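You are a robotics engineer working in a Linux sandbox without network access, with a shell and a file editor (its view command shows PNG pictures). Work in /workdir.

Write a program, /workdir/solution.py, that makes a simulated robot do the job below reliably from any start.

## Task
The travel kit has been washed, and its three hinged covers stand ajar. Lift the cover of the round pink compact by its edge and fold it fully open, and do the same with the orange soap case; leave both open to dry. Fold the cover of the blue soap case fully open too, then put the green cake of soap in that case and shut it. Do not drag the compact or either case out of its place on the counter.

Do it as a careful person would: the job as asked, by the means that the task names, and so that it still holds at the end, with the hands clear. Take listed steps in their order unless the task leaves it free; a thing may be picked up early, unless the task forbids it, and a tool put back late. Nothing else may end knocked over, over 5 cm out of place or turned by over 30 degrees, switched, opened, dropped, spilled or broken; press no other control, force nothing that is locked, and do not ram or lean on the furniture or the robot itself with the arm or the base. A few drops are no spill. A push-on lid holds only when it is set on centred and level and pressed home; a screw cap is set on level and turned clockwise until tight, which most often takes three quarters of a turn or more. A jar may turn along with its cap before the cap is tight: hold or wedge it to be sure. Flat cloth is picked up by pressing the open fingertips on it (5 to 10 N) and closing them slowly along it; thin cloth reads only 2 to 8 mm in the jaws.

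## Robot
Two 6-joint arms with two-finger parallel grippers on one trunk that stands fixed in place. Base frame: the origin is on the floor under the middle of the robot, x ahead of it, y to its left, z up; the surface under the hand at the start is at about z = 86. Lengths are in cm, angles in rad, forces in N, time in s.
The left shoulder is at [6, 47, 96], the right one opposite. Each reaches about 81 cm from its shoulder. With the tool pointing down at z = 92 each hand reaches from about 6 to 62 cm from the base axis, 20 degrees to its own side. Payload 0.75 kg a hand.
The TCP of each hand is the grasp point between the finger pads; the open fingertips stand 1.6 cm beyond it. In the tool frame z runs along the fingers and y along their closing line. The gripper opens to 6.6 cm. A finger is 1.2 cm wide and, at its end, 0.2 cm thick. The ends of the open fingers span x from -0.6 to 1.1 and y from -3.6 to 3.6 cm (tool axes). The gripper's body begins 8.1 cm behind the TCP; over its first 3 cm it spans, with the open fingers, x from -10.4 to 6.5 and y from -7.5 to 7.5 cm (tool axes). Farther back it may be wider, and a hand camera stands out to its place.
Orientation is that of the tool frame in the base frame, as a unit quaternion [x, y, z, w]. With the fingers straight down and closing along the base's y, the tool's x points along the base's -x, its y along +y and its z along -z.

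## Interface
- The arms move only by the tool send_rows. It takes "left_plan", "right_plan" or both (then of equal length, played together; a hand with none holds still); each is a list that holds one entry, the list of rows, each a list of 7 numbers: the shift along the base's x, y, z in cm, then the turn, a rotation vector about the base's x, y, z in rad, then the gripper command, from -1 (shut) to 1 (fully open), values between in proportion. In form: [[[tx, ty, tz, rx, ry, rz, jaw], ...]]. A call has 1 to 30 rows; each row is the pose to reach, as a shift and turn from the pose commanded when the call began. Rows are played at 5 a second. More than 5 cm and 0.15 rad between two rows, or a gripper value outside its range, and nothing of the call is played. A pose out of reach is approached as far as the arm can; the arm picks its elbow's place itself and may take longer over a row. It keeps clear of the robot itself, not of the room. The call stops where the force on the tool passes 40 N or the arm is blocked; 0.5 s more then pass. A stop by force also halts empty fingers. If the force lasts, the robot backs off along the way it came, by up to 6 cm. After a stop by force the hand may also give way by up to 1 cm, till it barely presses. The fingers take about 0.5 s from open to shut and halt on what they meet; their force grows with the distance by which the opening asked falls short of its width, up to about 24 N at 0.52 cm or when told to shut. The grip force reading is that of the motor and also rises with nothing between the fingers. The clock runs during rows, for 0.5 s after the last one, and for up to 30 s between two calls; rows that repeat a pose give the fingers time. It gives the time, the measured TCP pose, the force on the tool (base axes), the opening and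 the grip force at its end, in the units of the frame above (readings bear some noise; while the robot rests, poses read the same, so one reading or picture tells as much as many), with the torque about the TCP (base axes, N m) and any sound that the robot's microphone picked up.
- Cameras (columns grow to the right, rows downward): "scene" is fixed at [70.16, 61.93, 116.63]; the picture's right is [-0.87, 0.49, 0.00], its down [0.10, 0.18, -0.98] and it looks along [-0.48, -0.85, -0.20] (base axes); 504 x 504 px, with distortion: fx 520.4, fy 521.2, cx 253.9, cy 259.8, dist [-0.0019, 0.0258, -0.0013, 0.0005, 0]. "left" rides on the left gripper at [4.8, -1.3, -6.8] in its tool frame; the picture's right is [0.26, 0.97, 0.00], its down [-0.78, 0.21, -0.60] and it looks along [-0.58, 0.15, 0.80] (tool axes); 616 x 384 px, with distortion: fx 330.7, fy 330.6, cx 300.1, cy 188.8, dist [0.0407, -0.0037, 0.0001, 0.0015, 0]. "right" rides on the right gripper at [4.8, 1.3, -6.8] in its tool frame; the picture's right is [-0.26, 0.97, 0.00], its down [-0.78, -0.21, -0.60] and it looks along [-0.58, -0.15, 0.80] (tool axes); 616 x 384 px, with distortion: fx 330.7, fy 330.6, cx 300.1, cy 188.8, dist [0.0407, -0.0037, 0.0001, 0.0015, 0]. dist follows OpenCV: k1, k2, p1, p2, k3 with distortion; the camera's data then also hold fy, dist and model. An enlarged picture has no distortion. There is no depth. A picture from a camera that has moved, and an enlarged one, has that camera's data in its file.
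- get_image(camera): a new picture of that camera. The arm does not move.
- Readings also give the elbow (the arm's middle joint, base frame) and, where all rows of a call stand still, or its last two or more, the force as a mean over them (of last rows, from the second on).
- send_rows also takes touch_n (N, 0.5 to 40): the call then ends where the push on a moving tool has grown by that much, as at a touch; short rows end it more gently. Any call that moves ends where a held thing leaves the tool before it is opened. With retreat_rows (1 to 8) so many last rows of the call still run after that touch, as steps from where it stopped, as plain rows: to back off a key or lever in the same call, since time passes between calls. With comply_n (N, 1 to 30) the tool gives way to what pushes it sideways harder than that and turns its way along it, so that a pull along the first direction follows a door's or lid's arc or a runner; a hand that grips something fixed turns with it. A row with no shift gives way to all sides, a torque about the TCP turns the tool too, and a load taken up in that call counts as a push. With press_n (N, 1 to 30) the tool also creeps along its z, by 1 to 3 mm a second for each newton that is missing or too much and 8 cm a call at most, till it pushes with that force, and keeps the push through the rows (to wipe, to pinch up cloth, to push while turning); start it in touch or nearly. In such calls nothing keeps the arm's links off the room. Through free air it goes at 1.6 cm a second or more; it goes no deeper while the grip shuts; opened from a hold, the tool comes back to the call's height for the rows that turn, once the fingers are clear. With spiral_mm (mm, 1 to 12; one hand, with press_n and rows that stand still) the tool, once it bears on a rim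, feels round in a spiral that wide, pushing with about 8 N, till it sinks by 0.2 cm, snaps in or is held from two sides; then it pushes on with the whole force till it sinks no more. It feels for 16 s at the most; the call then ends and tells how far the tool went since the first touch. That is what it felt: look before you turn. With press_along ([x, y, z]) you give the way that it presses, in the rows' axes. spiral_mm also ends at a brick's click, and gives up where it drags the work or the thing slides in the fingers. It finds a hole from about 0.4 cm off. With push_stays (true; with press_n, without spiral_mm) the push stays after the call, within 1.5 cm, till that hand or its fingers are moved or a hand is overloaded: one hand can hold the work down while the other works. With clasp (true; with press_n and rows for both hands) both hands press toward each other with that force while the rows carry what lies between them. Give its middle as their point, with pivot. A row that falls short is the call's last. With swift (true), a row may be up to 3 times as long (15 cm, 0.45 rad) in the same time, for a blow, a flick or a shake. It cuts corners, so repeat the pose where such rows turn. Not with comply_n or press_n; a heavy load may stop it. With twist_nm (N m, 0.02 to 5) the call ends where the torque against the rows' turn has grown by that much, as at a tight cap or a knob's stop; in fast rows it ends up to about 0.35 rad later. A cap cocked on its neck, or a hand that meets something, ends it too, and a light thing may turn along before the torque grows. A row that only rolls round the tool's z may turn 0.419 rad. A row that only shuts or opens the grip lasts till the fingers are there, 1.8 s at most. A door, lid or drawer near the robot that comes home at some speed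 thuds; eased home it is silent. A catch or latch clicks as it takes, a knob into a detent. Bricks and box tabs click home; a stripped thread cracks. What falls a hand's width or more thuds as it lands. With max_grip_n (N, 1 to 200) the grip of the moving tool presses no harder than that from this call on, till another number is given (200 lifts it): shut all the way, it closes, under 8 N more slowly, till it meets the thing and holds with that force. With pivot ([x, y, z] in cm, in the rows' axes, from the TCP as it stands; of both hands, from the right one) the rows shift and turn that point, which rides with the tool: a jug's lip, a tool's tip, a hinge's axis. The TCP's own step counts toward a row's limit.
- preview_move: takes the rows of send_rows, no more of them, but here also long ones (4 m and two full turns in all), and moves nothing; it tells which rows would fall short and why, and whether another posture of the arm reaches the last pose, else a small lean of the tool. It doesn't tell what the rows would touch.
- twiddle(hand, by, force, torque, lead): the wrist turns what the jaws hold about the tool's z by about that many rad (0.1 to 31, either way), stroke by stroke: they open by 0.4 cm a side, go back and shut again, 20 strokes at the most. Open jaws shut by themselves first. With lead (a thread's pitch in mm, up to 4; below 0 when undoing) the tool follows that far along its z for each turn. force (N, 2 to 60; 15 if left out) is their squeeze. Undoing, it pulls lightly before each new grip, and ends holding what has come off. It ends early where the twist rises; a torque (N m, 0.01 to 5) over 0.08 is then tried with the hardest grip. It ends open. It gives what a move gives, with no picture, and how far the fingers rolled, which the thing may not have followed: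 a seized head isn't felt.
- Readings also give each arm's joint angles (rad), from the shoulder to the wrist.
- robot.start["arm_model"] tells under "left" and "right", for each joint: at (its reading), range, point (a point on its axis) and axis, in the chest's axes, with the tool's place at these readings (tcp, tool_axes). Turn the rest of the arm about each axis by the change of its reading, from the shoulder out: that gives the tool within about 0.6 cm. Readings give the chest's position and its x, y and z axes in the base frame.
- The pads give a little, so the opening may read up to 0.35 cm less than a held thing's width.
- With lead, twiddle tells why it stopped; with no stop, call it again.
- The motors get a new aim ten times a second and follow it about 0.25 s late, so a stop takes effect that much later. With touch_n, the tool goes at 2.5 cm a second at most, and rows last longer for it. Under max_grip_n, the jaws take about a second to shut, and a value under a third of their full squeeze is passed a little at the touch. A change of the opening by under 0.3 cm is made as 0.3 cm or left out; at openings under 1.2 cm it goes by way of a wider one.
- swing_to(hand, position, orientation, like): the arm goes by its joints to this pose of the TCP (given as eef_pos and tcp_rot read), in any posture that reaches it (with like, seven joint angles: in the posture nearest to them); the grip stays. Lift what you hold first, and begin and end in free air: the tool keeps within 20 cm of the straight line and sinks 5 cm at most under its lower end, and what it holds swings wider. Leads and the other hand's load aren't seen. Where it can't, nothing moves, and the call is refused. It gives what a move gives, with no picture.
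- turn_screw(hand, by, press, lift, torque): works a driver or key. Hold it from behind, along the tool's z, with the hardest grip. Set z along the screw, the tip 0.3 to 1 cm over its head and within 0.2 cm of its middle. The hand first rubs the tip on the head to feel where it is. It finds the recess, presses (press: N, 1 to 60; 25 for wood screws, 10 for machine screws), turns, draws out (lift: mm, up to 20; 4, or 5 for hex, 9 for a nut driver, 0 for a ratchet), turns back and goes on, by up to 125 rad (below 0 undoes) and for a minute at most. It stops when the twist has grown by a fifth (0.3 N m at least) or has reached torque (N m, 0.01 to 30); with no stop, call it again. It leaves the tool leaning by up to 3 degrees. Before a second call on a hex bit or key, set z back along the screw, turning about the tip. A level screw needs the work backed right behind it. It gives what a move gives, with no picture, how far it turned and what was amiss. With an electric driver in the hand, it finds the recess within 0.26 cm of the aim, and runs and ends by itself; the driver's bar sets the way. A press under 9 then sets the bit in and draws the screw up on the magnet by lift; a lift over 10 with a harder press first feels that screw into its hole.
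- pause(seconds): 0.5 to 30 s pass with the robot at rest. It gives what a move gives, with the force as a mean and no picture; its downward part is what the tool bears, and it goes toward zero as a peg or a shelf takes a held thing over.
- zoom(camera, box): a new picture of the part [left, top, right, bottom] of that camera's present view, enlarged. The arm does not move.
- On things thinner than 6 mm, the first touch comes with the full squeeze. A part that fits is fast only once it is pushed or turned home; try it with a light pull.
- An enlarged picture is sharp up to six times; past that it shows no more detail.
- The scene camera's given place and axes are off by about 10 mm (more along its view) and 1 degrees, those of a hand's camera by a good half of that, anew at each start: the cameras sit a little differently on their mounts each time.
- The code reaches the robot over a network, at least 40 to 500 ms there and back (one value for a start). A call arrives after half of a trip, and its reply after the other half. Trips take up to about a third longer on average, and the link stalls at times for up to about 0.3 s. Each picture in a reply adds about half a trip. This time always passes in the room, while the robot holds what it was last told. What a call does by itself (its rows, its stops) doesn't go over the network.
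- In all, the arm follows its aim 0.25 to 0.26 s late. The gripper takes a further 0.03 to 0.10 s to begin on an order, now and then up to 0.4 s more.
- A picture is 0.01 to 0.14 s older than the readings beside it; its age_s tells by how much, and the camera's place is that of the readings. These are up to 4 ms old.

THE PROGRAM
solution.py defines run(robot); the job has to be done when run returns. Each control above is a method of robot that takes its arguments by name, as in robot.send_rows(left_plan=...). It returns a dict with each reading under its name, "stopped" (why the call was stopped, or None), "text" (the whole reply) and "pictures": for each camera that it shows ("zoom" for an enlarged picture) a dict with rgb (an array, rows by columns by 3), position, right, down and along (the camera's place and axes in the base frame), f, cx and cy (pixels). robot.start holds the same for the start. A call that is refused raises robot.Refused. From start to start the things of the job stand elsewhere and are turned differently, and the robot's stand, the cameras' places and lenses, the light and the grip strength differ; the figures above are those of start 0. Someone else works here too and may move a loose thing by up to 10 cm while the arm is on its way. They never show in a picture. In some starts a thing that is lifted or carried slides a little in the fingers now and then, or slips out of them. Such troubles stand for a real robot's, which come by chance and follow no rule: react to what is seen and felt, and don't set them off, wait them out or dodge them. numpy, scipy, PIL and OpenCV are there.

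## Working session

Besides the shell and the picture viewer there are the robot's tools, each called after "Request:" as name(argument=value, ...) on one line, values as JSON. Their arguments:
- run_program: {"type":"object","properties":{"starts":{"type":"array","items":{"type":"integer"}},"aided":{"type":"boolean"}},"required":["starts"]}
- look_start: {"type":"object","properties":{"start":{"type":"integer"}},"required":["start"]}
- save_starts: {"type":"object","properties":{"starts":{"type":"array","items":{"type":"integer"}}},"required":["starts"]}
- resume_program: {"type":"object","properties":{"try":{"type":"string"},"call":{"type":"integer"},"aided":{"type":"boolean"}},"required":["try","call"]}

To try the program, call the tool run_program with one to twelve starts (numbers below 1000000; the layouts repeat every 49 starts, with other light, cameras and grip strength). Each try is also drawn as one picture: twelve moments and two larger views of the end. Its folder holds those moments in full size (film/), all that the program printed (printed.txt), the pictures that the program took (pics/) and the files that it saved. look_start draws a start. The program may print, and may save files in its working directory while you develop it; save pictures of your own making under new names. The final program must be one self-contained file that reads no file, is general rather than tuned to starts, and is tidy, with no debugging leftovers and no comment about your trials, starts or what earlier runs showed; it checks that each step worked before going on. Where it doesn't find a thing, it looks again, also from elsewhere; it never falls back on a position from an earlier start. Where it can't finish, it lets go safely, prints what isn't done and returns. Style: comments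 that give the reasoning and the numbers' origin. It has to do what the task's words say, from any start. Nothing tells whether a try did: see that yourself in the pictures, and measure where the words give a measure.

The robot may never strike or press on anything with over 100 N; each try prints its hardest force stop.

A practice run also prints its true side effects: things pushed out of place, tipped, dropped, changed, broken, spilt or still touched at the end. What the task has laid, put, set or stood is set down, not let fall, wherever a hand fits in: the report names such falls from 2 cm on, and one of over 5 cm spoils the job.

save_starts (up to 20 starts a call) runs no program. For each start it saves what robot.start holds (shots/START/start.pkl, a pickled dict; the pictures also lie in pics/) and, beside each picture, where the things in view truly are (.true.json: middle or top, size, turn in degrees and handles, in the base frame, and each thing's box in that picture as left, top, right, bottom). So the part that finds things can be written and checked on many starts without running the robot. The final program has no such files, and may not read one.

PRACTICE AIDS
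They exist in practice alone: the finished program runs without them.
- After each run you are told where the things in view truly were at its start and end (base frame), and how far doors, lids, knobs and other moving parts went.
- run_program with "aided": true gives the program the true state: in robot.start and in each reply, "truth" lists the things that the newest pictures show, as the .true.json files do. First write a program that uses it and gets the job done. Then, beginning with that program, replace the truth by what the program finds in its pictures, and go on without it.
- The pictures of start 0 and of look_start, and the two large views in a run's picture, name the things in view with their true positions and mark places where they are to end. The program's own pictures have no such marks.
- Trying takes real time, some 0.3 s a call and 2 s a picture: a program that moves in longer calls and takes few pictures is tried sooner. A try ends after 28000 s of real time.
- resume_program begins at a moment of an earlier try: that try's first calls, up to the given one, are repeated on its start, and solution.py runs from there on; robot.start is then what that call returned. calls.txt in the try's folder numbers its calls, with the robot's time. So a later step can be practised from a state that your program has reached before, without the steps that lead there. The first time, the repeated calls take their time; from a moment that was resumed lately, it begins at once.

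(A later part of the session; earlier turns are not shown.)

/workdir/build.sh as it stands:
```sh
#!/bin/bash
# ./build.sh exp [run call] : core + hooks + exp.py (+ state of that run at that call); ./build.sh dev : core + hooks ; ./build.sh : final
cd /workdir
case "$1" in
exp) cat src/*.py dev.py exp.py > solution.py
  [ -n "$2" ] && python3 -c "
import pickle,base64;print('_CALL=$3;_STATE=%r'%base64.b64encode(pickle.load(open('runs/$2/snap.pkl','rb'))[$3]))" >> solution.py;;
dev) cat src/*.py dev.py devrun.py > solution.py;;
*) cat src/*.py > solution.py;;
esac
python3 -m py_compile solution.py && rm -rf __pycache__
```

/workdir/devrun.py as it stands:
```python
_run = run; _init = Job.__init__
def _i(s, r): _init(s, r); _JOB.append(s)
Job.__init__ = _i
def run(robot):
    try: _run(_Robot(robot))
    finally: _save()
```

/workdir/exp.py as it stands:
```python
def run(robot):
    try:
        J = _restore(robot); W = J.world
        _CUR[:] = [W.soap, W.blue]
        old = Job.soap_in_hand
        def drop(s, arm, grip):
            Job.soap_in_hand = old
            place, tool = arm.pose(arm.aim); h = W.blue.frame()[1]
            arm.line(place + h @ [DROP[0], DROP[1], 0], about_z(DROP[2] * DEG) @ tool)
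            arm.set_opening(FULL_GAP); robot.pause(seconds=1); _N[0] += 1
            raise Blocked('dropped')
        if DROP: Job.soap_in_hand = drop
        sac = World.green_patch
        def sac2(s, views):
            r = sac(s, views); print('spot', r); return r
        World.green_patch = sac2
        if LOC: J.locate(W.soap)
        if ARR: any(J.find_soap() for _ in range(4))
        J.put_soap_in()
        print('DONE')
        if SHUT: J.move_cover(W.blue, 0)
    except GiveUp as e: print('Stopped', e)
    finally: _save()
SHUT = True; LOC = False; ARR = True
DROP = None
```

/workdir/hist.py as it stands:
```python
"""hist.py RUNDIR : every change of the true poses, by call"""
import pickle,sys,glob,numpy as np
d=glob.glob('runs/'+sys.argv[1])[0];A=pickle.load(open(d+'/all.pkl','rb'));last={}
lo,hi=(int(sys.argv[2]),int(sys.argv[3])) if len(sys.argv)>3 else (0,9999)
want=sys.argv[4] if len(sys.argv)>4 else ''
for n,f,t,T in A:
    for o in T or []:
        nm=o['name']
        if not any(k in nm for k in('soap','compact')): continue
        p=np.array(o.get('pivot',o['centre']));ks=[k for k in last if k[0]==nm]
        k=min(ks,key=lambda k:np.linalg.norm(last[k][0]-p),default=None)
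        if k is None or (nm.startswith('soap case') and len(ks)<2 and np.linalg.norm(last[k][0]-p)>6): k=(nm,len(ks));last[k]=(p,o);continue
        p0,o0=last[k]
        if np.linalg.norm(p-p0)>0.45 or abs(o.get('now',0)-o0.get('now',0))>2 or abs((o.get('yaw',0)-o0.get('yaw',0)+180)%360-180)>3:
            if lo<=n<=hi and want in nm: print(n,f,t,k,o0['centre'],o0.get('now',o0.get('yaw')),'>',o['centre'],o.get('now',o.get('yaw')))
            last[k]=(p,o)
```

```bash
cd /workdir; cat > short.sh <<'E'
#!/bin/bash
awk '{l=$0; if ($0 ~ /^#/) {sub(/.* g[0-9]+ /,"",l); if (l==last) next; last=l} print}' runs/$1/dev.log | grep -v "${2:-NOTHING}" | cut -c1-150
E
chmod +x short.sh; ./short.sh 048_start176 "blue case q\|blue case LOST" | head -70
```

```text
#316 e[-1  0  1] gap 6.6/6.6 F[  0   1 -10] g0 47.5 1.3 88.3 156 50 0 | 51.3 5.8 87.6 -22 0 130 |
spot (array([47.66,  0.48, 89.  ]), array([-0.65, -0.76,  0.  ]))
plan blue case right [-1.    0.    2.   48.    0.83  0.07  1.46 11.85]
#366 e[2 1 0] gap 2.0/2.0 F[13 12 -5] g0 45.3 -3.4 87.3 155 180 0 | 51.3 5.8 87.6 -22 0 130 |
 #372 view 69 soap q 0.75 seen 1.00 est [ 45.6   -3.5  -24.05   0.  ] chg [-0.03 -0.02  0.01] true [45.3, -3.4, 87.3, 155.0, 180, 0]
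 #374 view 70 soap q 0.77 seen 1.00 est [ 45.61  -3.51 -23.32   0.  ] chg [ 0.01 -0.01  0.01] true [45.3, -3.4, 87.3, 155.0, 180, 0]
 #376 view 71 soap q 0.71 seen 1.00 est [ 45.58  -3.52 -23.68   0.  ] chg [-0.08 -0.02 -0.04] true [45.3, -3.4, 87.3, 155.0, 180, 0]
plan soap left cost 1.40 direct
 #384 view 73 soap q 0.90 seen 1.00 est [ 45.56  -3.46 -24.24   0.  ] chg [0.08 0.12 0.09] true [45.3, -3.4, 87.3, 155.0, 180, 0]
 #386 entry 74 soap q 0.96 seen 0.72 est [ 45.55  -3.35 -24.7    0.  ] chg [-0.01  0.14  0.01] true [45.3, -3.4, 87.3, 155.0, 180, 0]
#390 e[ 2  1 -2] gap 5.2/0.0 F[ -2   2 -11] g13 45.2 -3.3 91.4 155 180 0 | 51.3 5.8 87.6 -22 0 130 |
#391 e[ 0  1 -2] gap 5.2/0.0 F[-20  21  -5] g14 51.3 6.1 91.7 158 168 0 | 51.3 5.8 87.6 -22 0 130 |
 #392 in hand 75 q 0.94 seen 0.69 [-0.22  0.07 -0.01] [1.26 0.76 0.96]
#393 e[ 0 -1 -2] gap 5.2/0.0 F[ 4 -5  6] g13 51.5 6 89.6 158 169 0 | 51.3 5.8 87.6 -22 0 130 |
#394 e[ 0  1 -2] gap 5.2/0.0 F[-4  5  3] g13 51.5 6.2 88.7 158 169 0 | 51.3 5.8 87.6 -22 0 130 |
#397 e[0 1 0] gap 5.1/5.1 F[ 3 -4 -8] g0 51.4 6.1 87.7 159 180 0 | 51.3 5.7 87.6 -22 0 130 |
soap in case True
DONE
plan blue case left [-1.    0.    6.6  43.    1.07  0.03  2.8   3.14]
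#405 e[0 2 1] gap 6.6/6.6 F[ 4 -1  8] g0 51.3 5.7 87.6 -22 0 130 |
#411 e[ 0  1 -1] gap 6.6/6.6 F[-16  13   0] g0 51.3 5.7 87.6 -22 0 54.5 |
plan blue case right [-1.    0.    0.   62.    0.85  0.11  1.89  7.96]
#438 e[2 0 4] gap 0.0/0.0 F[0 0 8] g24 51.3 5.7 87.6 -22 0 2.5 |
  #439 ['heard: click', 'click']
#439 e[ 3  2 15] gap 0.0/0.0 F[ 0  1 12] g25 51.3 5.7 87.6 -22 0 -0 |
```

```bash
cd /workdir; cat tsoap.py | head -30; ./build.sh dev
```

```text
import pickle,sys,time,glob
exec(''.join(open(f).read() for f in sorted(glob.glob('src/*.py'))))
np.set_printoptions(precision=2,suppress=True,linewidth=200)
L=pickle.load(open('layouts.pkl','rb'))
class R: start=pickle.load(open('shots/0/start.pkl','rb'))
def pr(t): return 'p%.0f r%.0f'%(np.arcsin(-t[2,0]/np.hypot(t[2,0],t[2,2]))/DEG,np.arcsin(abs(t[2,1]))/DEG)
for s in [int(a) for a in sys.argv[1:]]:
    J=Job(R);W=J.world;o=L[s];t=time.time();line='%d'%s
    for k,a in(('compact',125),('orange',130),('blue',130),('soap',0)): W.reset(getattr(W,k),[*o[k][:2],(o[k][2]+90)*DEG,a*DEG])
    try:
      for _ in range(3):
        early=min(cheapest(holds(a,W.soap)) for a in J.arms)>=2.5;W.blue.pose[3]=(30 if early else 130)*DEG;line+=' EARLY'*int(early)
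        c,lk,_=plan_soap(W,J.arms,not early,1.2);W.blue.pose[3]=130*DEG;g=tips_at(GRIP_HEIGHT,c.take);soap=(Soap.base-g[0])@g[1];p,T=release_pose(c.target,soap,c.leave);z=(soap@T.T+p)[:,2]
        line+=' | %s c%.1f %s > %s h%.1f'%(c.arm.side[0],c.cost,pr(c.take),pr(c.leave),(z.min()+z.max())/2-86)
        if c.target is W.blue: break
        line+=' via %.0f %.0f'%tuple(c.target.pose[:2]);W.reset(W.soap,c.target.pose)
    except GiveUp as e: line+=' FAIL'
    print(line,'%.0fs'%(time.time()-t),flush=True)
```

Request:
run_program(starts=[239,244,243,222,218,236,234,226,232,225], aided=true)

```text
start 239: the program ran to its end; ended at 473 s after 213 calls; force stops 0; side effects: none; picture: runs/049_start239/film.png
truly, at the start (base frame, cm): compact lid middle [46.5, -9.2, 90.0], turned to 50.0 degrees (shut 0.0, open 125.0); soap case lid middle [52.3, 12.7, 91.5], turned to 29.8 degrees (shut 0.0, open 130.0); soap case lid middle [35.7, 23.8, 91.5], turned to 29.8 degrees (shut 0.0, open 130.0); cake of soap middle [34.9, 7.7, 87.3], turned -89.0 degrees; soap case middle [52.9, 12.4, 87.6], turned 65.0 degrees; soap case middle [35.0, 23.8, 87.6], turned -90.0 degrees; press stud middle [51.5, 29.2, 86.7], turned -100.0 degrees; press stud middle [51.8, 31.8, 86.7], turned -88.0 degrees; press stud middle [51.6, 26.5, 86.7], turned -96.0 degrees; tailor chalk middle [49.9, 40.9, 86.3], turned 20.0 degrees; press stud middle [54.2, 31.9, 86.7], turned -99.0 degrees; press stud middle [54.1, 29.4, 86.7], turned -100.0 degrees; stud tray middle [53.9, 28.0, 86.7], turned -90.0 degrees; press stud middle [54.1, 26.6, 86.7], turned -91.0 degrees; powder compact middle [45.0, -9.2, 86.5], turned -90.0 degrees; bobbin middle [58.9, 43.0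, 86.6], turned 0.0 degrees
truly, at the end (base frame, cm): compact lid middle [50.8, -8.8, 89.8], turned to 125.0 degrees (shut 0.0, open 125.0); soap case lid middle [51.8, 12.0, 89.8], turned to -0.0 degrees (shut 0.0, open 130.0); soap case lid middle [40.8, 23.9, 91.6], turned to 130.0 degrees (shut 0.0, open 130.0); cake of soap middle [51.9, 11.9, 87.7], turned -121.0 degrees; soap case middle [51.8, 12.1, 87.6], turned 56.0 degrees; soap case middle [34.8, 24.0, 87.6], turned -91.0 degrees; folded glasses middle [51.9, -56.2, 88.1], turned -85.0 degrees; tailor chalk middle [49.9, 40.9, 86.3], turned 20.0 degrees; measuring jug middle [54.9, -34.3, 93.2], turned -60.0 degrees; press stud middle [51.8, 31.8, 86.7], turned -88.0 degrees; press stud middle [51.5, 29.2, 86.7], turned -100.0 degrees; press stud middle [54.2, 31.9, 86.7], turned -99.0 degrees; press stud middle [51.6, 26.5, 86.7], turned -96.0 degrees; press stud middle [54.1, 29.4, 86.7], turned -100.0 degrees; stud tray middle [53.9, 28.0, 86.7], turned -90.0 degrees; press stud middle [54.1, 26.6, 86.7], turned -91.0 degrees
truly, parts that move: compact lid turns from 0 (shut) to 125 (open) degrees: 50 at the start, 49.9 to 125 on the way, 125 at the end; soap case lid turns from 0 (shut) to 130 (open) degrees: 29.8 at the start, 29.8 to 29.8 on the way, 29.8 at the end; soap case lid turns from 0 (shut) to 130 (open) degrees: 29.8 at the start, 29.8 to 60.9 on the way, 60.8 at the end; press lever turns from 0 (shut) to 38 (open) degrees: -0 at the start, -0 to -0 on the way, -0 at the end; platform top drawer slides from 0 (shut) to 346 (open) mm: 0 at the start, 0 to 0 on the way, 0 at the end; peg jaw turns from 0 (shut) to 22 (open) degrees: -0 at the start, -0 to -0 on the way, -0 at the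 end; platform third drawer slides from 0 (shut) to 346 (open) mm: 0 at the start, 0 to 0 on the way, 0 at the end; soap case lid turns from 0 (shut) to 130 (open) degrees: 29.8 at the start, 29.8 to 29.8 on the way, 29.8 at the end

start 244: the program ran to its end; ended at 479 s after 227 calls; force stops 0; side effects: none; picture: runs/049_start244/film.png
truly, at the start (base frame, cm): compact lid middle [53.1, -10.0, 90.0], turned to 50.0 degrees (shut 0.0, open 125.0); soap case lid middle [57.5, 10.4, 91.5], turned to 29.8 degrees (shut 0.0, open 130.0); soap case lid middle [42.3, 23.0, 91.5], turned to 29.8 degrees (shut 0.0, open 130.0); cake of soap middle [40.9, -6.7, 87.3], turned -109.0 degrees; soap case middle [58.2, 10.1, 87.6], turned 69.0 degrees; soap case middle [41.6, 23.0, 87.6], turned -90.0 degrees; folded glasses middle [58.5, -57.0, 88.1], turned -85.0 degrees; silver bangle middle [59.5, -73.0, 86.6], turned 0.0 degrees; press stud middle [51.6, 31.5, 86.7], turned -96.0 degrees; press stud middle [51.5, 34.2, 86.7], turned -100.0 degrees; press stud middle [54.1, 31.6, 86.7], turned -91.0 degrees; press stud middle [51.8, 36.8, 86.7], turned -88.0 degrees; stud tray middle [53.9, 33.0, 86.7], turned -90.0 degrees; press stud middle [54.1, 34.4, 86.7], turned -100.0 degrees; cleaner start button middle [67.3, -80.0, 88.6], slid to -0.0 (shut 0.0, open 0.3); soaking bowl middle [56.9, -95.0, 90.0], turned -90.0 degrees
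truly, at the end (base frame, cm): compact lid middle [55.7, -13.9, 89.8], turned to 125.0 degrees (shut 0.0, open 125.0); soap case lid middle [57.6, 10.7, 89.8], turned to -0.0 degrees (shut 0.0, open 130.0); soap case lid middle [47.4, 23.2, 91.6], turned to 130.0 degrees (shut 0.0, open 130.0); cake of soap middle [57.9, 11.2, 87.7], turned -122.0 degrees; soap case middle [57.6, 10.7, 87.6], turned 70.0 degrees; soap case middle [41.3, 23.2, 87.6], turned -90.0 degrees; press stud middle [51.6, 31.5, 86.7], turned -96.0 degrees; stud tray middle [53.9, 33.0, 86.7], turned -90.0 degrees; folded glasses middle [58.5, -57.0, 88.1], turned -85.0 degrees; press stud middle [54.1, 31.6, 86.7], turned -91.0 degrees; measuring jug middle [61.5, -35.0, 93.2], turned -60.0 degrees
truly, parts that move: compact lid turns from 0 (shut) to 125 (open) degrees: 50 at the start, 49.9 to 125 on the way, 125 at the end; soap case lid turns from 0 (shut) to 130 (open) degrees: 29.8 at the start, 29.8 to 29.8 on the way, 29.8 at the end; soap case lid turns from 0 (shut) to 130 (open) degrees: 29.8 at the start, 29.8 to 29.8 on the way, 29.8 at the end; cleaner start button slides from 0 (shut) to 3 (open) mm: -0 at the start, -0 to -0 on the way, -0 at the end; press lever turns from 0 (shut) to 38 (open) degrees: -0 at the start, -0 to -0 on the way, -0 at the end; platform top drawer slides from 0 (shut) to 346 (open) mm: 0 at the start, 0 to 0 on the way, 0 at the end; peg jaw turns from 0 (shut) to 22 (open) degrees: -0 at the start, -0 to -0 on the way, -0 at the end; peg jaw turns from 0 (shut) to 22 (open) degrees: -0 at the start, -0 to -0 on the way, -0 at the end

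start 243: the program ran to its end; ended at 402 s after 195 calls; force stops 0; side effects: none; picture: runs/049_start243/film.png
truly, at the start (base frame, cm): compact lid middle [51.5, -13.4, 90.0], turned to 50.0 degrees (shut 0.0, open 125.0); soap case lid middle [53.9, 6.7, 91.5], turned to 29.8 degrees (shut 0.0, open 130.0); soap case lid middle [40.7, 19.6, 91.5], turned to 29.8 degrees (shut 0.0, open 130.0); cake of soap middle [40.7, -11.1, 87.3], turned 129.0 degrees; soap case middle [54.0, 7.4, 87.6], turned 170.0 degrees; soap case middle [40.0, 19.6, 87.6], turned -90.0 degrees; folded glasses middle [56.9, -60.4, 88.1], turned -85.0 degrees; silver bangle middle [57.9, -76.4, 86.6], turned 0.0 degrees; press stud middle [56.6, 21.5, 86.7], turned -96.0 degrees; press stud middle [56.5, 24.2, 86.7], turned -100.0 degrees; press stud middle [56.8, 26.8, 86.7], turned -88.0 degrees; press stud middle [59.1, 21.6, 86.7], turned -91.0 degrees; stud tray middle [58.9, 23.0, 86.7], turned -90.0 degrees; powder compact middle [50.0, -13.4, 86.5], turned -90.0 degrees; press stud middle [59.1, 24.4, 86.7], turned -100.0 degrees; press stud middle [59.2, 26.9, 86.7], turned -99.0 degrees
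truly, at the end (base frame, cm): compact lid middle [55.9, -13.3, 89.8], turned to 125.0 degrees (shut 0.0, open 125.0); soap case lid middle [53.6, 7.2, 89.8], turned to -0.0 degrees (shut 0.0, open 130.0); soap case lid middle [45.9, 19.6, 91.6], turned to 130.0 degrees (shut 0.0, open 130.0); cake of soap middle [53.5, 7.1, 87.7], turned 176.0 degrees; soap case middle [53.6, 7.2, 87.6], turned 170.0 degrees; thread spool middle [55.9, 44.0, 88.6], turned 0.0 degrees; measuring jug middle [59.9, -38.5, 93.2], turned -60.0 degrees; soap case middle [39.8, 19.7, 87.6], turned -90.0 degrees; folded glasses middle [56.9, -60.4, 88.1], turned -85.0 degrees; tailor chalk middle [54.9, 35.9, 86.3], turned 20.0 degrees; thread spool middle [63.9, 45.0, 88.6], turned 0.0 degrees
truly, parts that move: compact lid turns from 0 (shut) to 125 (open) degrees: 50 at the start, 49.9 to 125 on the way, 125 at the end; soap case lid turns from 0 (shut) to 130 (open) degrees: 29.8 at the start, 29.8 to 60.9 on the way, 60.9 at the end; soap case lid turns from 0 (shut) to 130 (open) degrees: 29.8 at the start, 29.8 to 29.8 on the way, 29.8 at the end; platform top drawer slides from 0 (shut) to 346 (open) mm: 0 at the start, 0 to 0 on the way, 0 at the end; peg jaw turns from 0 (shut) to 22 (open) degrees: -0 at the start, -0 to -0 on the way, -0 at the end; platform third drawer slides from 0 (shut) to 346 (open) mm: 0 at the start, 0 to 0 on the way, 0 at the end; press lever turns from 0 (shut) to 38 (open) degrees: -0 at the start, -0 to -0 on the way, -0 at the end; soap case lid turns from 0 (shut) to 130 (open) degrees: 51.4 at the start, 51.4 to 61.5 on the way, 61.5 at the end

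start 222: the program ran to its end; ended at 536 s after 223 calls; force stops 0; side effects: none; picture: runs/049_start222/film.png
truly, at the start (base frame, cm): compact lid middle [50.4, -15.0, 90.0], turned to 50.0 degrees (shut 0.0, open 125.0); soap case lid middle [60.4, 2.4, 91.5], turned to 29.8 degrees (shut 0.0, open 130.0); soap case lid middle [39.6, 18.0, 91.5], turned to 29.8 degrees (shut 0.0, open 130.0); cake of soap middle [39.9, -10.8, 87.3], turned -2.0 degrees; soap case middle [60.5, 3.1, 87.6], turned 172.0 degrees; soap case middle [38.9, 18.0, 87.6], turned -90.0 degrees; powder compact middle [48.9, -15.0, 86.5], turned -90.0 degrees; press stud middle [51.6, 26.5, 86.7], turned -96.0 degrees; press stud middle [51.5, 29.2, 86.7], turned -100.0 degrees; press stud middle [54.1, 26.6, 86.7], turned -91.0 degrees; press stud middle [51.8, 31.8, 86.7], turned -88.0 degrees; stud tray middle [53.9, 28.0, 86.7], turned -90.0 degrees; press stud middle [54.1, 29.4, 86.7], turned -100.0 degrees; press lever middle [67.7, 19.0, 114.3], turned to -0.0 degrees (shut 0.0, open 38.0); press stud middle [54.2, 31.9, 86.7], turned -99.0 degrees; tailor chalk middle [49.9, 40.9, 86.3], turned 20.0 degrees
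truly, at the end (base frame, cm): compact lid middle [54.5, -14.7, 89.8], turned to 125.0 degrees (shut 0.0, open 125.0); soap case lid middle [60.6, 2.5, 89.8], turned to -0.0 degrees (shut 0.0, open 130.0); soap case lid middle [45.3, 17.7, 91.6], turned to 130.0 degrees (shut 0.0, open 130.0); cake of soap middle [60.3, 2.0, 87.7], turned 176.0 degrees; soap case middle [60.6, 2.5, 87.6], turned 175.0 degrees; thread spool middle [50.9, 49.0, 88.6], turned 0.0 degrees; tailor chalk middle [49.9, 40.9, 86.3], turned 20.0 degrees; measuring jug middle [58.8, -40.0, 93.2], turned -60.0 degrees; press stud middle [51.8, 31.8, 86.7], turned -88.0 degrees; thread spool middle [58.9, 50.0, 88.6], turned 0.0 degrees; folded glasses middle [55.8, -62.0, 88.1], turned -85.0 degrees; press stud middle [51.5, 29.2, 86.7], turned -100.0 degrees; leather tab middle [51.9, 65.0, 86.2], turned -86.0 degrees; press stud middle [54.2, 31.9, 86.7], turned -99.0 degrees; soap case middle [39.3, 17.8, 87.6], turned -91.0 degrees; bobbin middle [58.9, 43.0, 86.6], turned 0.0 degrees
truly, parts that move: compact lid turns from 0 (shut) to 125 (open) degrees: 50 at the start, 49.9 to 125 on the way, 125 at the end; soap case lid turns from 0 (shut) to 130 (open) degrees: 29.8 at the start, 29.8 to 29.8 on the way, 29.8 at the end; soap case lid turns from 0 (shut) to 130 (open) degrees: 29.8 at the start, 29.8 to 29.8 on the way, 29.8 at the end; press lever turns from 0 (shut) to 38 (open) degrees: -0 at the start, -0 to -0 on the way, -0 at the end; platform top drawer slides from 0 (shut) to 346 (open) mm: 0 at the start, 0 to 0 on the way, 0 at the end; soap case lid turns from 0 (shut) to 130 (open) degrees: 29.8 at the start, 29.8 to 29.8 on the way, 29.8 at the end; soap case lid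 turns from 0 (shut) to 130 (open) degrees: 29.8 at the start, 29.8 to 29.8 on the way, 29.8 at the end; soap case lid turns from 0 (shut) to 130 (open) degrees: 29.8 at the start, 29.8 to 29.8 on the way, 29.8 at the end

start 218: the program ran to its end; ended at 438 s after 189 calls; force stops 0; side effects: none; picture: runs/049_start218/film.png
truly, at the start (base frame, cm): compact lid middle [49.7, 0.0, 90.0], turned to 50.0 degrees (shut 0.0, open 125.0); soap case lid middle [57.4, 11.8, 91.5], turned to 29.8 degrees (shut 0.0, open 130.0); soap case lid middle [38.9, 33.0, 91.5], turned to 29.8 degrees (shut 0.0, open 130.0); cake of soap middle [45.1, 8.5, 87.3], turned 0.0 degrees; soap case middle [58.1, 11.9, 87.6], turned 98.0 degrees; soap case middle [38.2, 33.0, 87.6], turned -90.0 degrees; silver bangle middle [56.1, -63.0, 86.6], turned 0.0 degrees; press stud middle [51.6, 41.5, 86.7], turned -96.0 degrees; press stud middle [51.5, 44.2, 86.7], turned -100.0 degrees; folded glasses middle [55.1, -47.0, 88.1], turned -85.0 degrees; press stud middle [54.1, 41.6, 86.7], turned -91.0 degrees; stud tray middle [53.9, 43.0, 86.7], turned -90.0 degrees; press stud middle [51.8, 46.8, 86.7], turned -88.0 degrees; press lever middle [67.7, 34.0, 114.3], turned to -0.0 degrees (shut 0.0, open 38.0); press stud middle [54.1, 44.4, 86.7], turned -100.0 degrees; press stud middle [54.2, 46.9, 86.7], turned -99.0 degrees
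truly, at the end (base frame, cm): compact lid middle [53.9, 0.7, 89.8], turned to 125.0 degrees (shut 0.0, open 125.0); soap case lid middle [57.6, 12.3, 89.8], turned to -0.0 degrees (shut 0.0, open 130.0); soap case lid middle [44.1, 33.0, 91.6], turned to 130.0 degrees (shut 0.0, open 130.0); cake of soap middle [57.3, 12.4, 87.7], turned -87.0 degrees; soap case middle [57.6, 12.3, 87.6], turned 94.0 degrees; soap case middle [38.1, 33.0, 87.6], turned -90.0 degrees; press stud middle [51.5, 44.2, 86.7], turned -100.0 degrees; press stud middle [51.6, 41.5, 86.7], turned -96.0 degrees; folded glasses middle [55.1, -47.0, 88.1], turned -85.0 degrees; stud tray middle [53.9, 43.0, 86.7], turned -90.0 degrees; press stud middle [54.1, 41.6, 86.7], turned -91.0 degrees; press lever middle [67.7, 34.0, 114.3], turned to -0.0 degrees (shut 0.0, open 38.0); silver bangle middle [56.1, -63.0, 86.6], turned 0.0 degrees; measuring jug middle [58.1, -25.0, 93.2], turned -60.0 degrees
truly, parts that move: compact lid turns from 0 (shut) to 125 (open) degrees: 50 at the start, 49.9 to 125 on the way, 125 at the end; soap case lid turns from 0 (shut) to 130 (open) degrees: 29.8 at the start, 29.8 to 29.8 on the way, 29.8 at the end; soap case lid turns from 0 (shut) to 130 (open) degrees: 29.8 at the start, 29.8 to 61.8 on the way, 61.8 at the end; press lever turns from 0 (shut) to 38 (open) degrees: -0 at the start, -0 to -0 on the way, -0 at the end; cleaner start button slides from 0 (shut) to 3 (open) mm: -0 at the start, -0 to -0 on the way, -0 at the end; platform top drawer slides from 0 (shut) to 346 (open) mm: 0 at the start, 0 to 0 on the way, 0 at the end; peg jaw turns from 0 (shut) to 22 (open) degrees: -0 at the start, -0 to -0 on the way, -0 at the end; peg jaw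 turns from 0 (shut) to 22 (open) degrees: -0 at the start, -0 to -0 on the way, -0 at the end

start 236: the program ran to its end; ended at 450 s after 210 calls; force stops 0; side effects: none; picture: runs/049_start236/film.png
truly, at the start (base frame, cm): compact lid middle [50.1, -15.0, 90.0], turned to 50.0 degrees (shut 0.0, open 125.0); soap case lid middle [53.9, 3.6, 91.5], turned to 29.8 degrees (shut 0.0, open 130.0); soap case lid middle [39.3, 18.0, 91.5], turned to 29.8 degrees (shut 0.0, open 130.0); cake of soap middle [33.5, -11.1, 87.3], turned -152.0 degrees; soap case middle [54.4, 3.1, 87.6], turned 42.0 degrees; soap case middle [38.6, 18.0, 87.6], turned -90.0 degrees; folded glasses middle [55.5, -62.0, 88.1], turned -85.0 degrees; silver bangle middle [56.5, -78.0, 86.6], turned 0.0 degrees; press stud middle [51.6, 26.5, 86.7], turned -96.0 degrees; press stud middle [51.5, 29.2, 86.7], turned -100.0 degrees; press stud middle [54.1, 26.6, 86.7], turned -91.0 degrees; stud tray middle [53.9, 28.0, 86.7], turned -90.0 degrees; press stud middle [51.8, 31.8, 86.7], turned -88.0 degrees; press stud middle [54.1, 29.4, 86.7], turned -100.0 degrees; press stud middle [54.2, 31.9, 86.7], turned -99.0 degrees; cleaner start button middle [67.3, -85.0, 88.6], slid to -0.0 (shut 0.0, open 0.3)
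truly, at the end (base frame, cm): compact lid middle [54.3, -14.7, 89.8], turned to 125.0 degrees (shut 0.0, open 125.0); soap case lid middle [53.1, 3.1, 89.8], turned to -0.0 degrees (shut 0.0, open 130.0); soap case lid middle [44.5, 18.0, 91.6], turned to 130.0 degrees (shut 0.0, open 130.0); cake of soap middle [53.0, 2.9, 87.7], turned -136.0 degrees; soap case middle [53.1, 3.1, 87.6], turned 44.0 degrees; measuring jug middle [58.5, -40.0, 93.2], turned -60.0 degrees; press stud middle [51.5, 29.2, 86.7], turned -100.0 degrees; folded glasses middle [55.5, -62.0, 88.1], turned -85.0 degrees; soap case middle [38.4, 18.0, 87.6], turned -90.0 degrees; press stud middle [51.6, 26.5, 86.7], turned -96.0 degrees; press stud middle [54.1, 29.4, 86.7], turned -100.0 degrees; stud tray middle [53.9, 28.0, 86.7], turned -90.0 degrees; press stud middle [54.1, 26.6, 86.7], turned -91.0 degrees
truly, parts that move: compact lid turns from 0 (shut) to 125 (open) degrees: 50 at the start, 49.9 to 125 on the way, 125 at the end; soap case lid turns from 0 (shut) to 130 (open) degrees: 29.8 at the start, 29.8 to 29.8 on the way, 29.8 at the end; soap case lid turns from 0 (shut) to 130 (open) degrees: 29.8 at the start, 29.8 to 29.8 on the way, 29.8 at the end; cleaner start button slides from 0 (shut) to 3 (open) mm: -0 at the start, -0 to -0 on the way, -0 at the end; platform top drawer slides from 0 (shut) to 346 (open) mm: 0 at the start, 0 to 0 on the way, 0 at the end; press ram slides from 0 (shut) to 38 (open) mm: 0 at the start, 0 to 0 on the way, 0 at the end; soap case lid turns from 0 (shut) to 130 (open) degrees: 29.8 at the start, 29.8 to 130 on the way, 130 at the end; soap case lid turns from 0 (shut) to 130 (open) degrees: 29.8 at the start, 29.8 to 29.8 on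 the way, 29.8 at the end

start 234: the program ran to its end; ended at 418 s after 193 calls; force stops 0; side effects: none; picture: runs/049_start234/film.png
truly, at the start (base frame, cm): compact lid middle [46.5, -13.4, 90.0], turned to 50.0 degrees (shut 0.0, open 125.0); soap case lid middle [45.7, 1.2, 91.5], turned to 29.8 degrees (shut 0.0, open 130.0); soap case lid middle [35.7, 19.6, 91.5], turned to 29.8 degrees (shut 0.0, open 130.0); cake of soap middle [23.4, -7.5, 87.3], turned 50.0 degrees; soap case middle [46.4, 0.9, 87.6], turned 68.0 degrees; soap case middle [35.0, 19.6, 87.6], turned -90.0 degrees; powder compact middle [45.0, -13.4, 86.5], turned -90.0 degrees; press stud middle [51.6, 21.5, 86.7], turned -96.0 degrees; press stud middle [51.5, 24.2, 86.7], turned -100.0 degrees; press stud middle [51.8, 26.8, 86.7], turned -88.0 degrees; press stud middle [54.1, 21.6, 86.7], turned -91.0 degrees; stud tray middle [53.9, 23.0, 86.7], turned -90.0 degrees; press stud middle [54.1, 24.4, 86.7], turned -100.0 degrees; press stud middle [54.2, 26.9, 86.7], turned -99.0 degrees; tailor chalk middle [49.9, 35.9, 86.3], turned 20.0 degrees; thread spool middle [50.9, 44.0, 88.6], turned 0.0 degrees
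truly, at the end (base frame, cm): compact lid middle [50.7, -13.2, 89.8], turned to 125.0 degrees (shut 0.0, open 125.0); soap case lid middle [45.7, 0.7, 89.8], turned to -0.0 degrees (shut 0.0, open 130.0); soap case lid middle [40.9, 19.7, 91.6], turned to 130.0 degrees (shut 0.0, open 130.0); cake of soap middle [45.7, 0.7, 87.7], turned 65.0 degrees; soap case middle [45.7, 0.7, 87.6], turned 66.0 degrees; measuring jug middle [54.9, -38.5, 93.2], turned -60.0 degrees; folded glasses middle [51.9, -60.4, 88.1], turned -85.0 degrees; soap case middle [34.9, 19.7, 87.6], turned -90.0 degrees; press stud middle [53.3, 26.8, 86.7], turned -89.0 degrees; press stud middle [53.1, 24.2, 86.7], turned -100.0 degrees; press stud middle [55.8, 26.9, 86.7], turned -100.0 degrees
truly, parts that move: compact lid turns from 0 (shut) to 125 (open) degrees: 50 at the start, 49.9 to 125 on the way, 125 at the end; soap case lid turns from 0 (shut) to 130 (open) degrees: 29.8 at the start, 29.8 to 29.8 on the way, 29.8 at the end; soap case lid turns from 0 (shut) to 130 (open) degrees: 29.8 at the start, 29.8 to 29.8 on the way, 29.8 at the end; platform top drawer slides from 0 (shut) to 346 (open) mm: 0 at the start, 0 to 0 on the way, 0 at the end; peg jaw turns from 0 (shut) to 22 (open) degrees: -0 at the start, -0 to -0 on the way, -0 at the end; peg jaw turns from 0 (shut) to 22 (open) degrees: -0 at the start, -0 to -0 on the way, -0 at the end; peg jaw turns from 0 (shut) to 22 (open) degrees: -0 at the start, -0 to -0 on the way, -0 at the end; soap case lid turns from 0 (shut) to 130 (open) degrees: 29.8 at the start, 29.8 to 55.9 on the way, 55.9 at the end

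start 226: the program ran to its end; ended at 460 s after 220 calls; force stops 0; side effects: none; picture: runs/049_start226/film.png
truly, at the start (base frame, cm): compact lid middle [35.3, -25.0, 90.0], turned to 50.0 degrees (shut 0.0, open 125.0); soap case lid middle [37.8, -1.3, 91.5], turned to 29.8 degrees (shut 0.0, open 130.0); soap case lid middle [24.5, 8.0, 91.5], turned to 29.8 degrees (shut 0.0, open 130.0); cake of soap middle [25.1, -8.1, 87.3], turned -103.0 degrees; soap case middle [37.4, -0.7, 87.6], turned -149.0 degrees; soap case middle [23.8, 8.0, 87.6], turned -90.0 degrees; powder compact middle [33.8, -25.0, 86.5], turned -90.0 degrees; press stud middle [51.6, 16.5, 86.7], turned -96.0 degrees; press stud middle [51.5, 19.2, 86.7], turned -100.0 degrees; press stud middle [51.8, 21.8, 86.7], turned -88.0 degrees; press stud middle [54.1, 16.6, 86.7], turned -91.0 degrees; stud tray middle [53.9, 18.0, 86.7], turned -90.0 degrees; press stud middle [54.1, 19.4, 86.7], turned -100.0 degrees; dosing cup middle [53.7, -34.0, 89.0], turned 0.0 degrees; press stud middle [54.2, 21.9, 86.7], turned -99.0 degrees; measuring jug middle [43.7, -50.0, 93.2], turned -60.0 degrees
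truly, at the end (base frame, cm): compact lid middle [39.6, -25.4, 89.8], turned to 125.0 degrees (shut 0.0, open 125.0); soap case lid middle [37.5, -2.0, 89.8], turned to -0.0 degrees (shut 0.0, open 130.0); soap case lid middle [30.0, 7.8, 91.6], turned to 130.0 degrees (shut 0.0, open 130.0); cake of soap middle [37.2, -1.6, 87.7], turned -155.0 degrees; soap case middle [37.5, -2.0, 87.6], turned -154.0 degrees; measuring jug middle [43.7, -50.0, 93.2], turned -60.0 degrees; thimble middle [48.9, 45.0, 87.1], turned 0.0 degrees; thread spool middle [50.9, 39.0, 88.6], turned 0.0 degrees; powder compact middle [33.8, -24.9, 86.5], turned -95.0 degrees; leather tab middle [51.9, 55.0, 86.2], turned -86.0 degrees; folded glasses middle [40.7, -72.0, 88.1], turned -85.0 degrees; dosing cup middle [53.7, -34.0, 89.0], turned 0.0 degrees; tailor chalk middle [49.9, 30.9, 86.3], turned 20.0 degrees; thread spool middle [58.9, 40.0, 88.6], turned 0.0 degrees; leather tab middle [58.9, 56.0, 86.2], turned -86.0 degrees
truly, parts that move: compact lid turns from 0 (shut) to 125 (open) degrees: 50 at the start, 49.9 to 125 on the way, 125 at the end; soap case lid turns from 0 (shut) to 130 (open) degrees: 29.8 at the start, 29.8 to 29.8 on the way, 29.8 at the end; soap case lid turns from 0 (shut) to 130 (open) degrees: 29.8 at the start, 29.8 to 29.8 on the way, 29.8 at the end; platform top drawer slides from 0 (shut) to 346 (open) mm: 0 at the start, 0 to 0 on the way, 0 at the end; soap case lid turns from 0 (shut) to 130 (open) degrees: 50.8 at the start, 50.8 to 50.8 on the way, 50.8 at the end; soap case lid turns from 0 (shut) to 130 (open) degrees: 58.6 at the start, 58.6 to 58.6 on the way, 58.6 at the end; soap case lid turns from 0 (shut) to 130 (open) degrees: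 62.2 at the start, 62.2 to 66.7 on the way, 66.7 at the end; soap case lid turns from 0 (shut) to 130 (open) degrees: 66.7 at the start, 66.7 to 130 on the way, 130 at the end

start 232: the program ran to its end; ended at 385 s after 190 calls; force stops 0; side effects: none; picture: runs/049_start232/film.png
truly, at the start (base frame, cm): compact lid middle [46.5, -24.0, 90.0], turned to 50.0 degrees (shut 0.0, open 125.0); soap case lid middle [49.4, -4.1, 91.5], turned to 29.8 degrees (shut 0.0, open 130.0); soap case lid middle [35.7, 9.0, 91.5], turned to 29.8 degrees (shut 0.0, open 130.0); cake of soap middle [33.7, -11.6, 87.3], turned -162.0 degrees; soap case middle [49.2, -3.4, 87.6], turned -166.0 degrees; soap case middle [35.0, 9.0, 87.6], turned -90.0 degrees; folded glasses middle [51.9, -71.0, 88.1], turned -85.0 degrees; silver bangle middle [52.9, -87.0, 86.6], turned 0.0 degrees; press stud middle [51.6, 21.5, 86.7], turned -96.0 degrees; press stud middle [51.5, 24.2, 86.7], turned -100.0 degrees; press stud middle [54.1, 21.6, 86.7], turned -91.0 degrees; stud tray middle [53.9, 23.0, 86.7], turned -90.0 degrees; press stud middle [54.1, 24.4, 86.7], turned -100.0 degrees; measuring jug middle [54.9, -49.0, 93.2], turned -60.0 degrees; press lever middle [67.7, 14.0, 114.3], turned to -0.0 degrees (shut 0.0, open 38.0); powder compact middle [45.0, -24.0, 86.5], turned -90.0 degrees
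truly, at the end (base frame, cm): compact lid middle [50.6, -23.9, 89.8], turned to 125.0 degrees (shut 0.0, open 125.0); soap case lid middle [48.6, -3.6, 89.8], turned to -0.0 degrees (shut 0.0, open 130.0); soap case lid middle [40.8, 9.3, 91.6], turned to 130.0 degrees (shut 0.0, open 130.0); cake of soap middle [48.5, -3.7, 87.7], turned -167.0 degrees; soap case middle [48.6, -3.6, 87.6], turned -166.0 degrees; measuring jug middle [54.9, -49.0, 93.2], turned -60.0 degrees; powder compact middle [44.8, -24.0, 86.5], turned -88.0 degrees; folded glasses middle [51.9, -71.0, 88.1], turned -85.0 degrees; press stud middle [51.5, 24.2, 86.7], turned -100.0 degrees; press stud middle [51.6, 21.5, 86.7], turned -96.0 degrees
truly, parts that move: compact lid turns from 0 (shut) to 125 (open) degrees: 50 at the start, 49.9 to 125 on the way, 125 at the end; soap case lid turns from 0 (shut) to 130 (open) degrees: 29.8 at the start, 29.8 to 29.8 on the way, 29.8 at the end; soap case lid turns from 0 (shut) to 130 (open) degrees: 29.8 at the start, 29.8 to 29.8 on the way, 29.8 at the end; press lever turns from 0 (shut) to 38 (open) degrees: -0 at the start, -0 to -0 on the way, -0 at the end; cleaner start button slides from 0 (shut) to 3 (open) mm: -0 at the start, -0 to -0 on the way, -0 at the end; platform top drawer slides from 0 (shut) to 346 (open) mm: 0 at the start, 0 to 0 on the way, 0 at the end; soap case lid turns from 0 (shut) to 130 (open) degrees: 50 at the start, 50 to 60.5 on the way, 60.4 at the end; press ram slides from 0 (shut) to 38 (open) mm: 0 at the start, 0 to 0 on the way, 0 at the end

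start 225: the program ran to its end; ended at 492 s after 250 calls; force stops 0; side effects: none; picture: runs/049_start225/film.png
truly, at the start (base frame, cm): compact lid middle [50.5, -20.0, 90.0], turned to 50.0 degrees (shut 0.0, open 125.0); soap case lid middle [50.9, 5.3, 91.5], turned to 29.8 degrees (shut 0.0, open 130.0); soap case lid middle [39.7, 13.0, 91.5], turned to 29.8 degrees (shut 0.0, open 130.0); cake of soap middle [36.8, -11.1, 87.3], turned -128.0 degrees; soap case middle [50.6, 4.6, 87.6], turned -21.0 degrees; soap case middle [39.0, 13.0, 87.6], turned -90.0 degrees; folded glasses middle [55.9, -67.0, 88.1], turned -85.0 degrees; press stud middle [51.6, 21.5, 86.7], turned -96.0 degrees; press stud middle [51.5, 24.2, 86.7], turned -100.0 degrees; press stud middle [51.8, 26.8, 86.7], turned -88.0 degrees; press stud middle [54.1, 21.6, 86.7], turned -91.0 degrees; stud tray middle [53.9, 23.0, 86.7], turned -90.0 degrees; press stud middle [54.1, 24.4, 86.7], turned -100.0 degrees; press stud middle [54.2, 26.9, 86.7], turned -99.0 degrees; silver bangle middle [56.9, -83.0, 86.6], turned 0.0 degrees; tailor chalk middle [49.9, 35.9, 86.3], turned 20.0 degrees
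truly, at the end (base frame, cm): compact lid middle [54.6, -19.8, 89.8], turned to 124.9 degrees (shut 0.0, open 125.0); soap case lid middle [50.7, 4.7, 89.8], turned to -0.0 degrees (shut 0.0, open 130.0); soap case lid middle [44.7, 13.0, 91.6], turned to 130.0 degrees (shut 0.0, open 130.0); cake of soap middle [50.4, 5.3, 87.7], turned -18.0 degrees; soap case middle [50.7, 4.8, 87.6], turned -21.0 degrees; measuring jug middle [58.8, -45.0, 93.2], turned -60.0 degrees; press stud middle [51.8, 26.8, 86.7], turned -88.0 degrees; folded glasses middle [55.9, -67.0, 88.1], turned -85.0 degrees; press stud middle [51.5, 24.2, 86.7], turned -100.0 degrees; press stud middle [54.2, 26.9, 86.7], turned -99.0 degrees; powder compact middle [48.9, -20.0, 86.5], turned -88.0 degrees; press stud middle [54.1, 24.4, 86.7], turned -100.0 degrees; press stud middle [51.6, 21.5, 86.7], turned -96.0 degrees
truly, parts that move: compact lid turns from 0 (shut) to 125 (open) degrees: 50 at the start, 49.9 to 125 on the way, 124.9 at the end; soap case lid turns from 0 (shut) to 130 (open) degrees: 29.8 at the start, 29.8 to 61.2 on the way, 61.2 at the end; soap case lid turns from 0 (shut) to 130 (open) degrees: 29.8 at the start, 29.8 to 29.8 on the way, 29.8 at the end; cleaner start button slides from 0 (shut) to 3 (open) mm: -0 at the start, -0 to -0 on the way, -0 at the end; press lever turns from 0 (shut) to 38 (open) degrees: -0 at the start, -0 to -0 on the way, -0 at the end; platform top drawer slides from 0 (shut) to 346 (open) mm: 0 at the start, 0 to 0 on the way, 0 at the end; peg jaw turns from 0 (shut) to 22 (open) degrees: -0 at the start, -0 to -0 on the way, -0 at the end; peg jaw turns from 0 (shut) to 22 (open) degrees: -0 at the start, -0 to -0 on the way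, -0 at the end
```

```bash
cd /workdir; python sm.py 049 -b | cut -c1-220; python hist.py 049_start244 | grep -i "compact" | head; python hist.py 049_start234 | grep -i "stud tray" | head
```

```text
049_start218 8 plans
   #63 oran l 4 -1 1 6 a62>130 d0.1 y0 TILT4 ez6
049_start222 9 plans
049_start225 11 plans
   #126 soap r 0.06 38 -8 a130>130 d0.0 y0 soap@[-20.3, -22.7, 87.3, -109.0, 0.0] LOST1 el1
049_start226 10 plans
   #129 soap r 0.27 direct a130>130 d0.0 y0 soap@[-11.8, -1.5, 87.3, 51.0, 0.0] LOST1
   #134 soap r 0.28 direct a130>130 d0.0 y0 soap@[-12.9, -1.8, 87.3, 55.0, 0.0] STOP1 <blocked stopped in row 4 (right hand): the held thing left the tool; t> <soap in case False>
049_start232 8 plans
   #64 oran l 4 1 1 6 a60>130 d0.4 y0 TILT5 ez3
   #111 blue r 7 -1 -1 75 a74>130 d0.3 y3 TILT4 ez13
049_start234 8 plans
   #63 oran l 4 -1 1 6 a59>130 d0.2 y0 TILT4 ez6
   #107 blue r 7 1 1 61 a68>130 d0.7 y2 TILT4 ez13
049_start236 9 plans
   #63 oran l 4 -1 1 6 a62>130 d0.1 y0 TILT4 ez8
   #108 blue r 7 1 1 68 a68>130 d0.9 y-1 ez17
   #127 soap r 0.79 direct a130>130 d0.0 y0 soap@[-25.1, -18.9, 87.3, -197.0, 0.0] LOST1 el1
049_start239 9 plans
   #64 oran l 4 1 1 0 a61>130 d0.3 y-1 TILT5 ez6
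   #105 blue r 7 1 1 96 a74>118 d0.9 y-10 ez18
049_start243 8 plans
   #105 blue l 8 -1 1 89 a61>130 d0.6 y-1 TILT4 ez12
049_start244 9 plans
   #106 blue l 8 -1 -1 117 a69>130 d0.4 y-2 TILT5 ez14
   #190 blue l -1 0 0 51 a55>-0 d0.0 y0 ez21 LOST1
32 send_rows 68.5 ('compact lid', 0) [53.1, -10.0, 90.0] 50.0 > [53.6, -10.0, 90.4] 66.8
33 send_rows 73.7 ('compact lid', 0) [53.6, -10.0, 90.4] 66.8 > [55.9, -9.8, 90.4] 103.8
33 send_rows 73.7 ('powder compact', 0) [51.6, -10.0, 86.5] -90.0 > [51.2, -10.1, 86.5] -86.0
34 send_rows 75.3 ('compact lid', 0) [55.9, -9.8, 90.4] 103.8 > [56.7, -9.8, 90.0] 119.8
35 send_rows 76.8 ('compact lid', 0) [56.7, -9.8, 90.0] 119.8 > [57.1, -9.8, 89.7] 125.0
90 send_rows 179.9 ('compact lid', 0) [57.1, -9.8, 89.7] 125.0 > [58.2, -9.5, 88.9] 125.0
90 send_rows 179.9 ('powder compact', 0) [51.2, -10.1, 86.5] -86.0 > [51.8, -10.0, 87.4] -85.0
92 send_rows 182.5 ('powder compact', 0) [51.8, -10.0, 87.4] -85.0 > [52.0, -9.9, 87.9] -86.0
94 send_rows 189.0 ('compact lid', 0) [58.2, -9.5, 88.9] 125.0 > [57.1, -10.5, 90.1] 124.5
94 send_rows 189.0 ('powder compact', 0) [52.0, -9.9, 87.9] -86.0 > [51.4, -9.5, 86.8] -98.0
```

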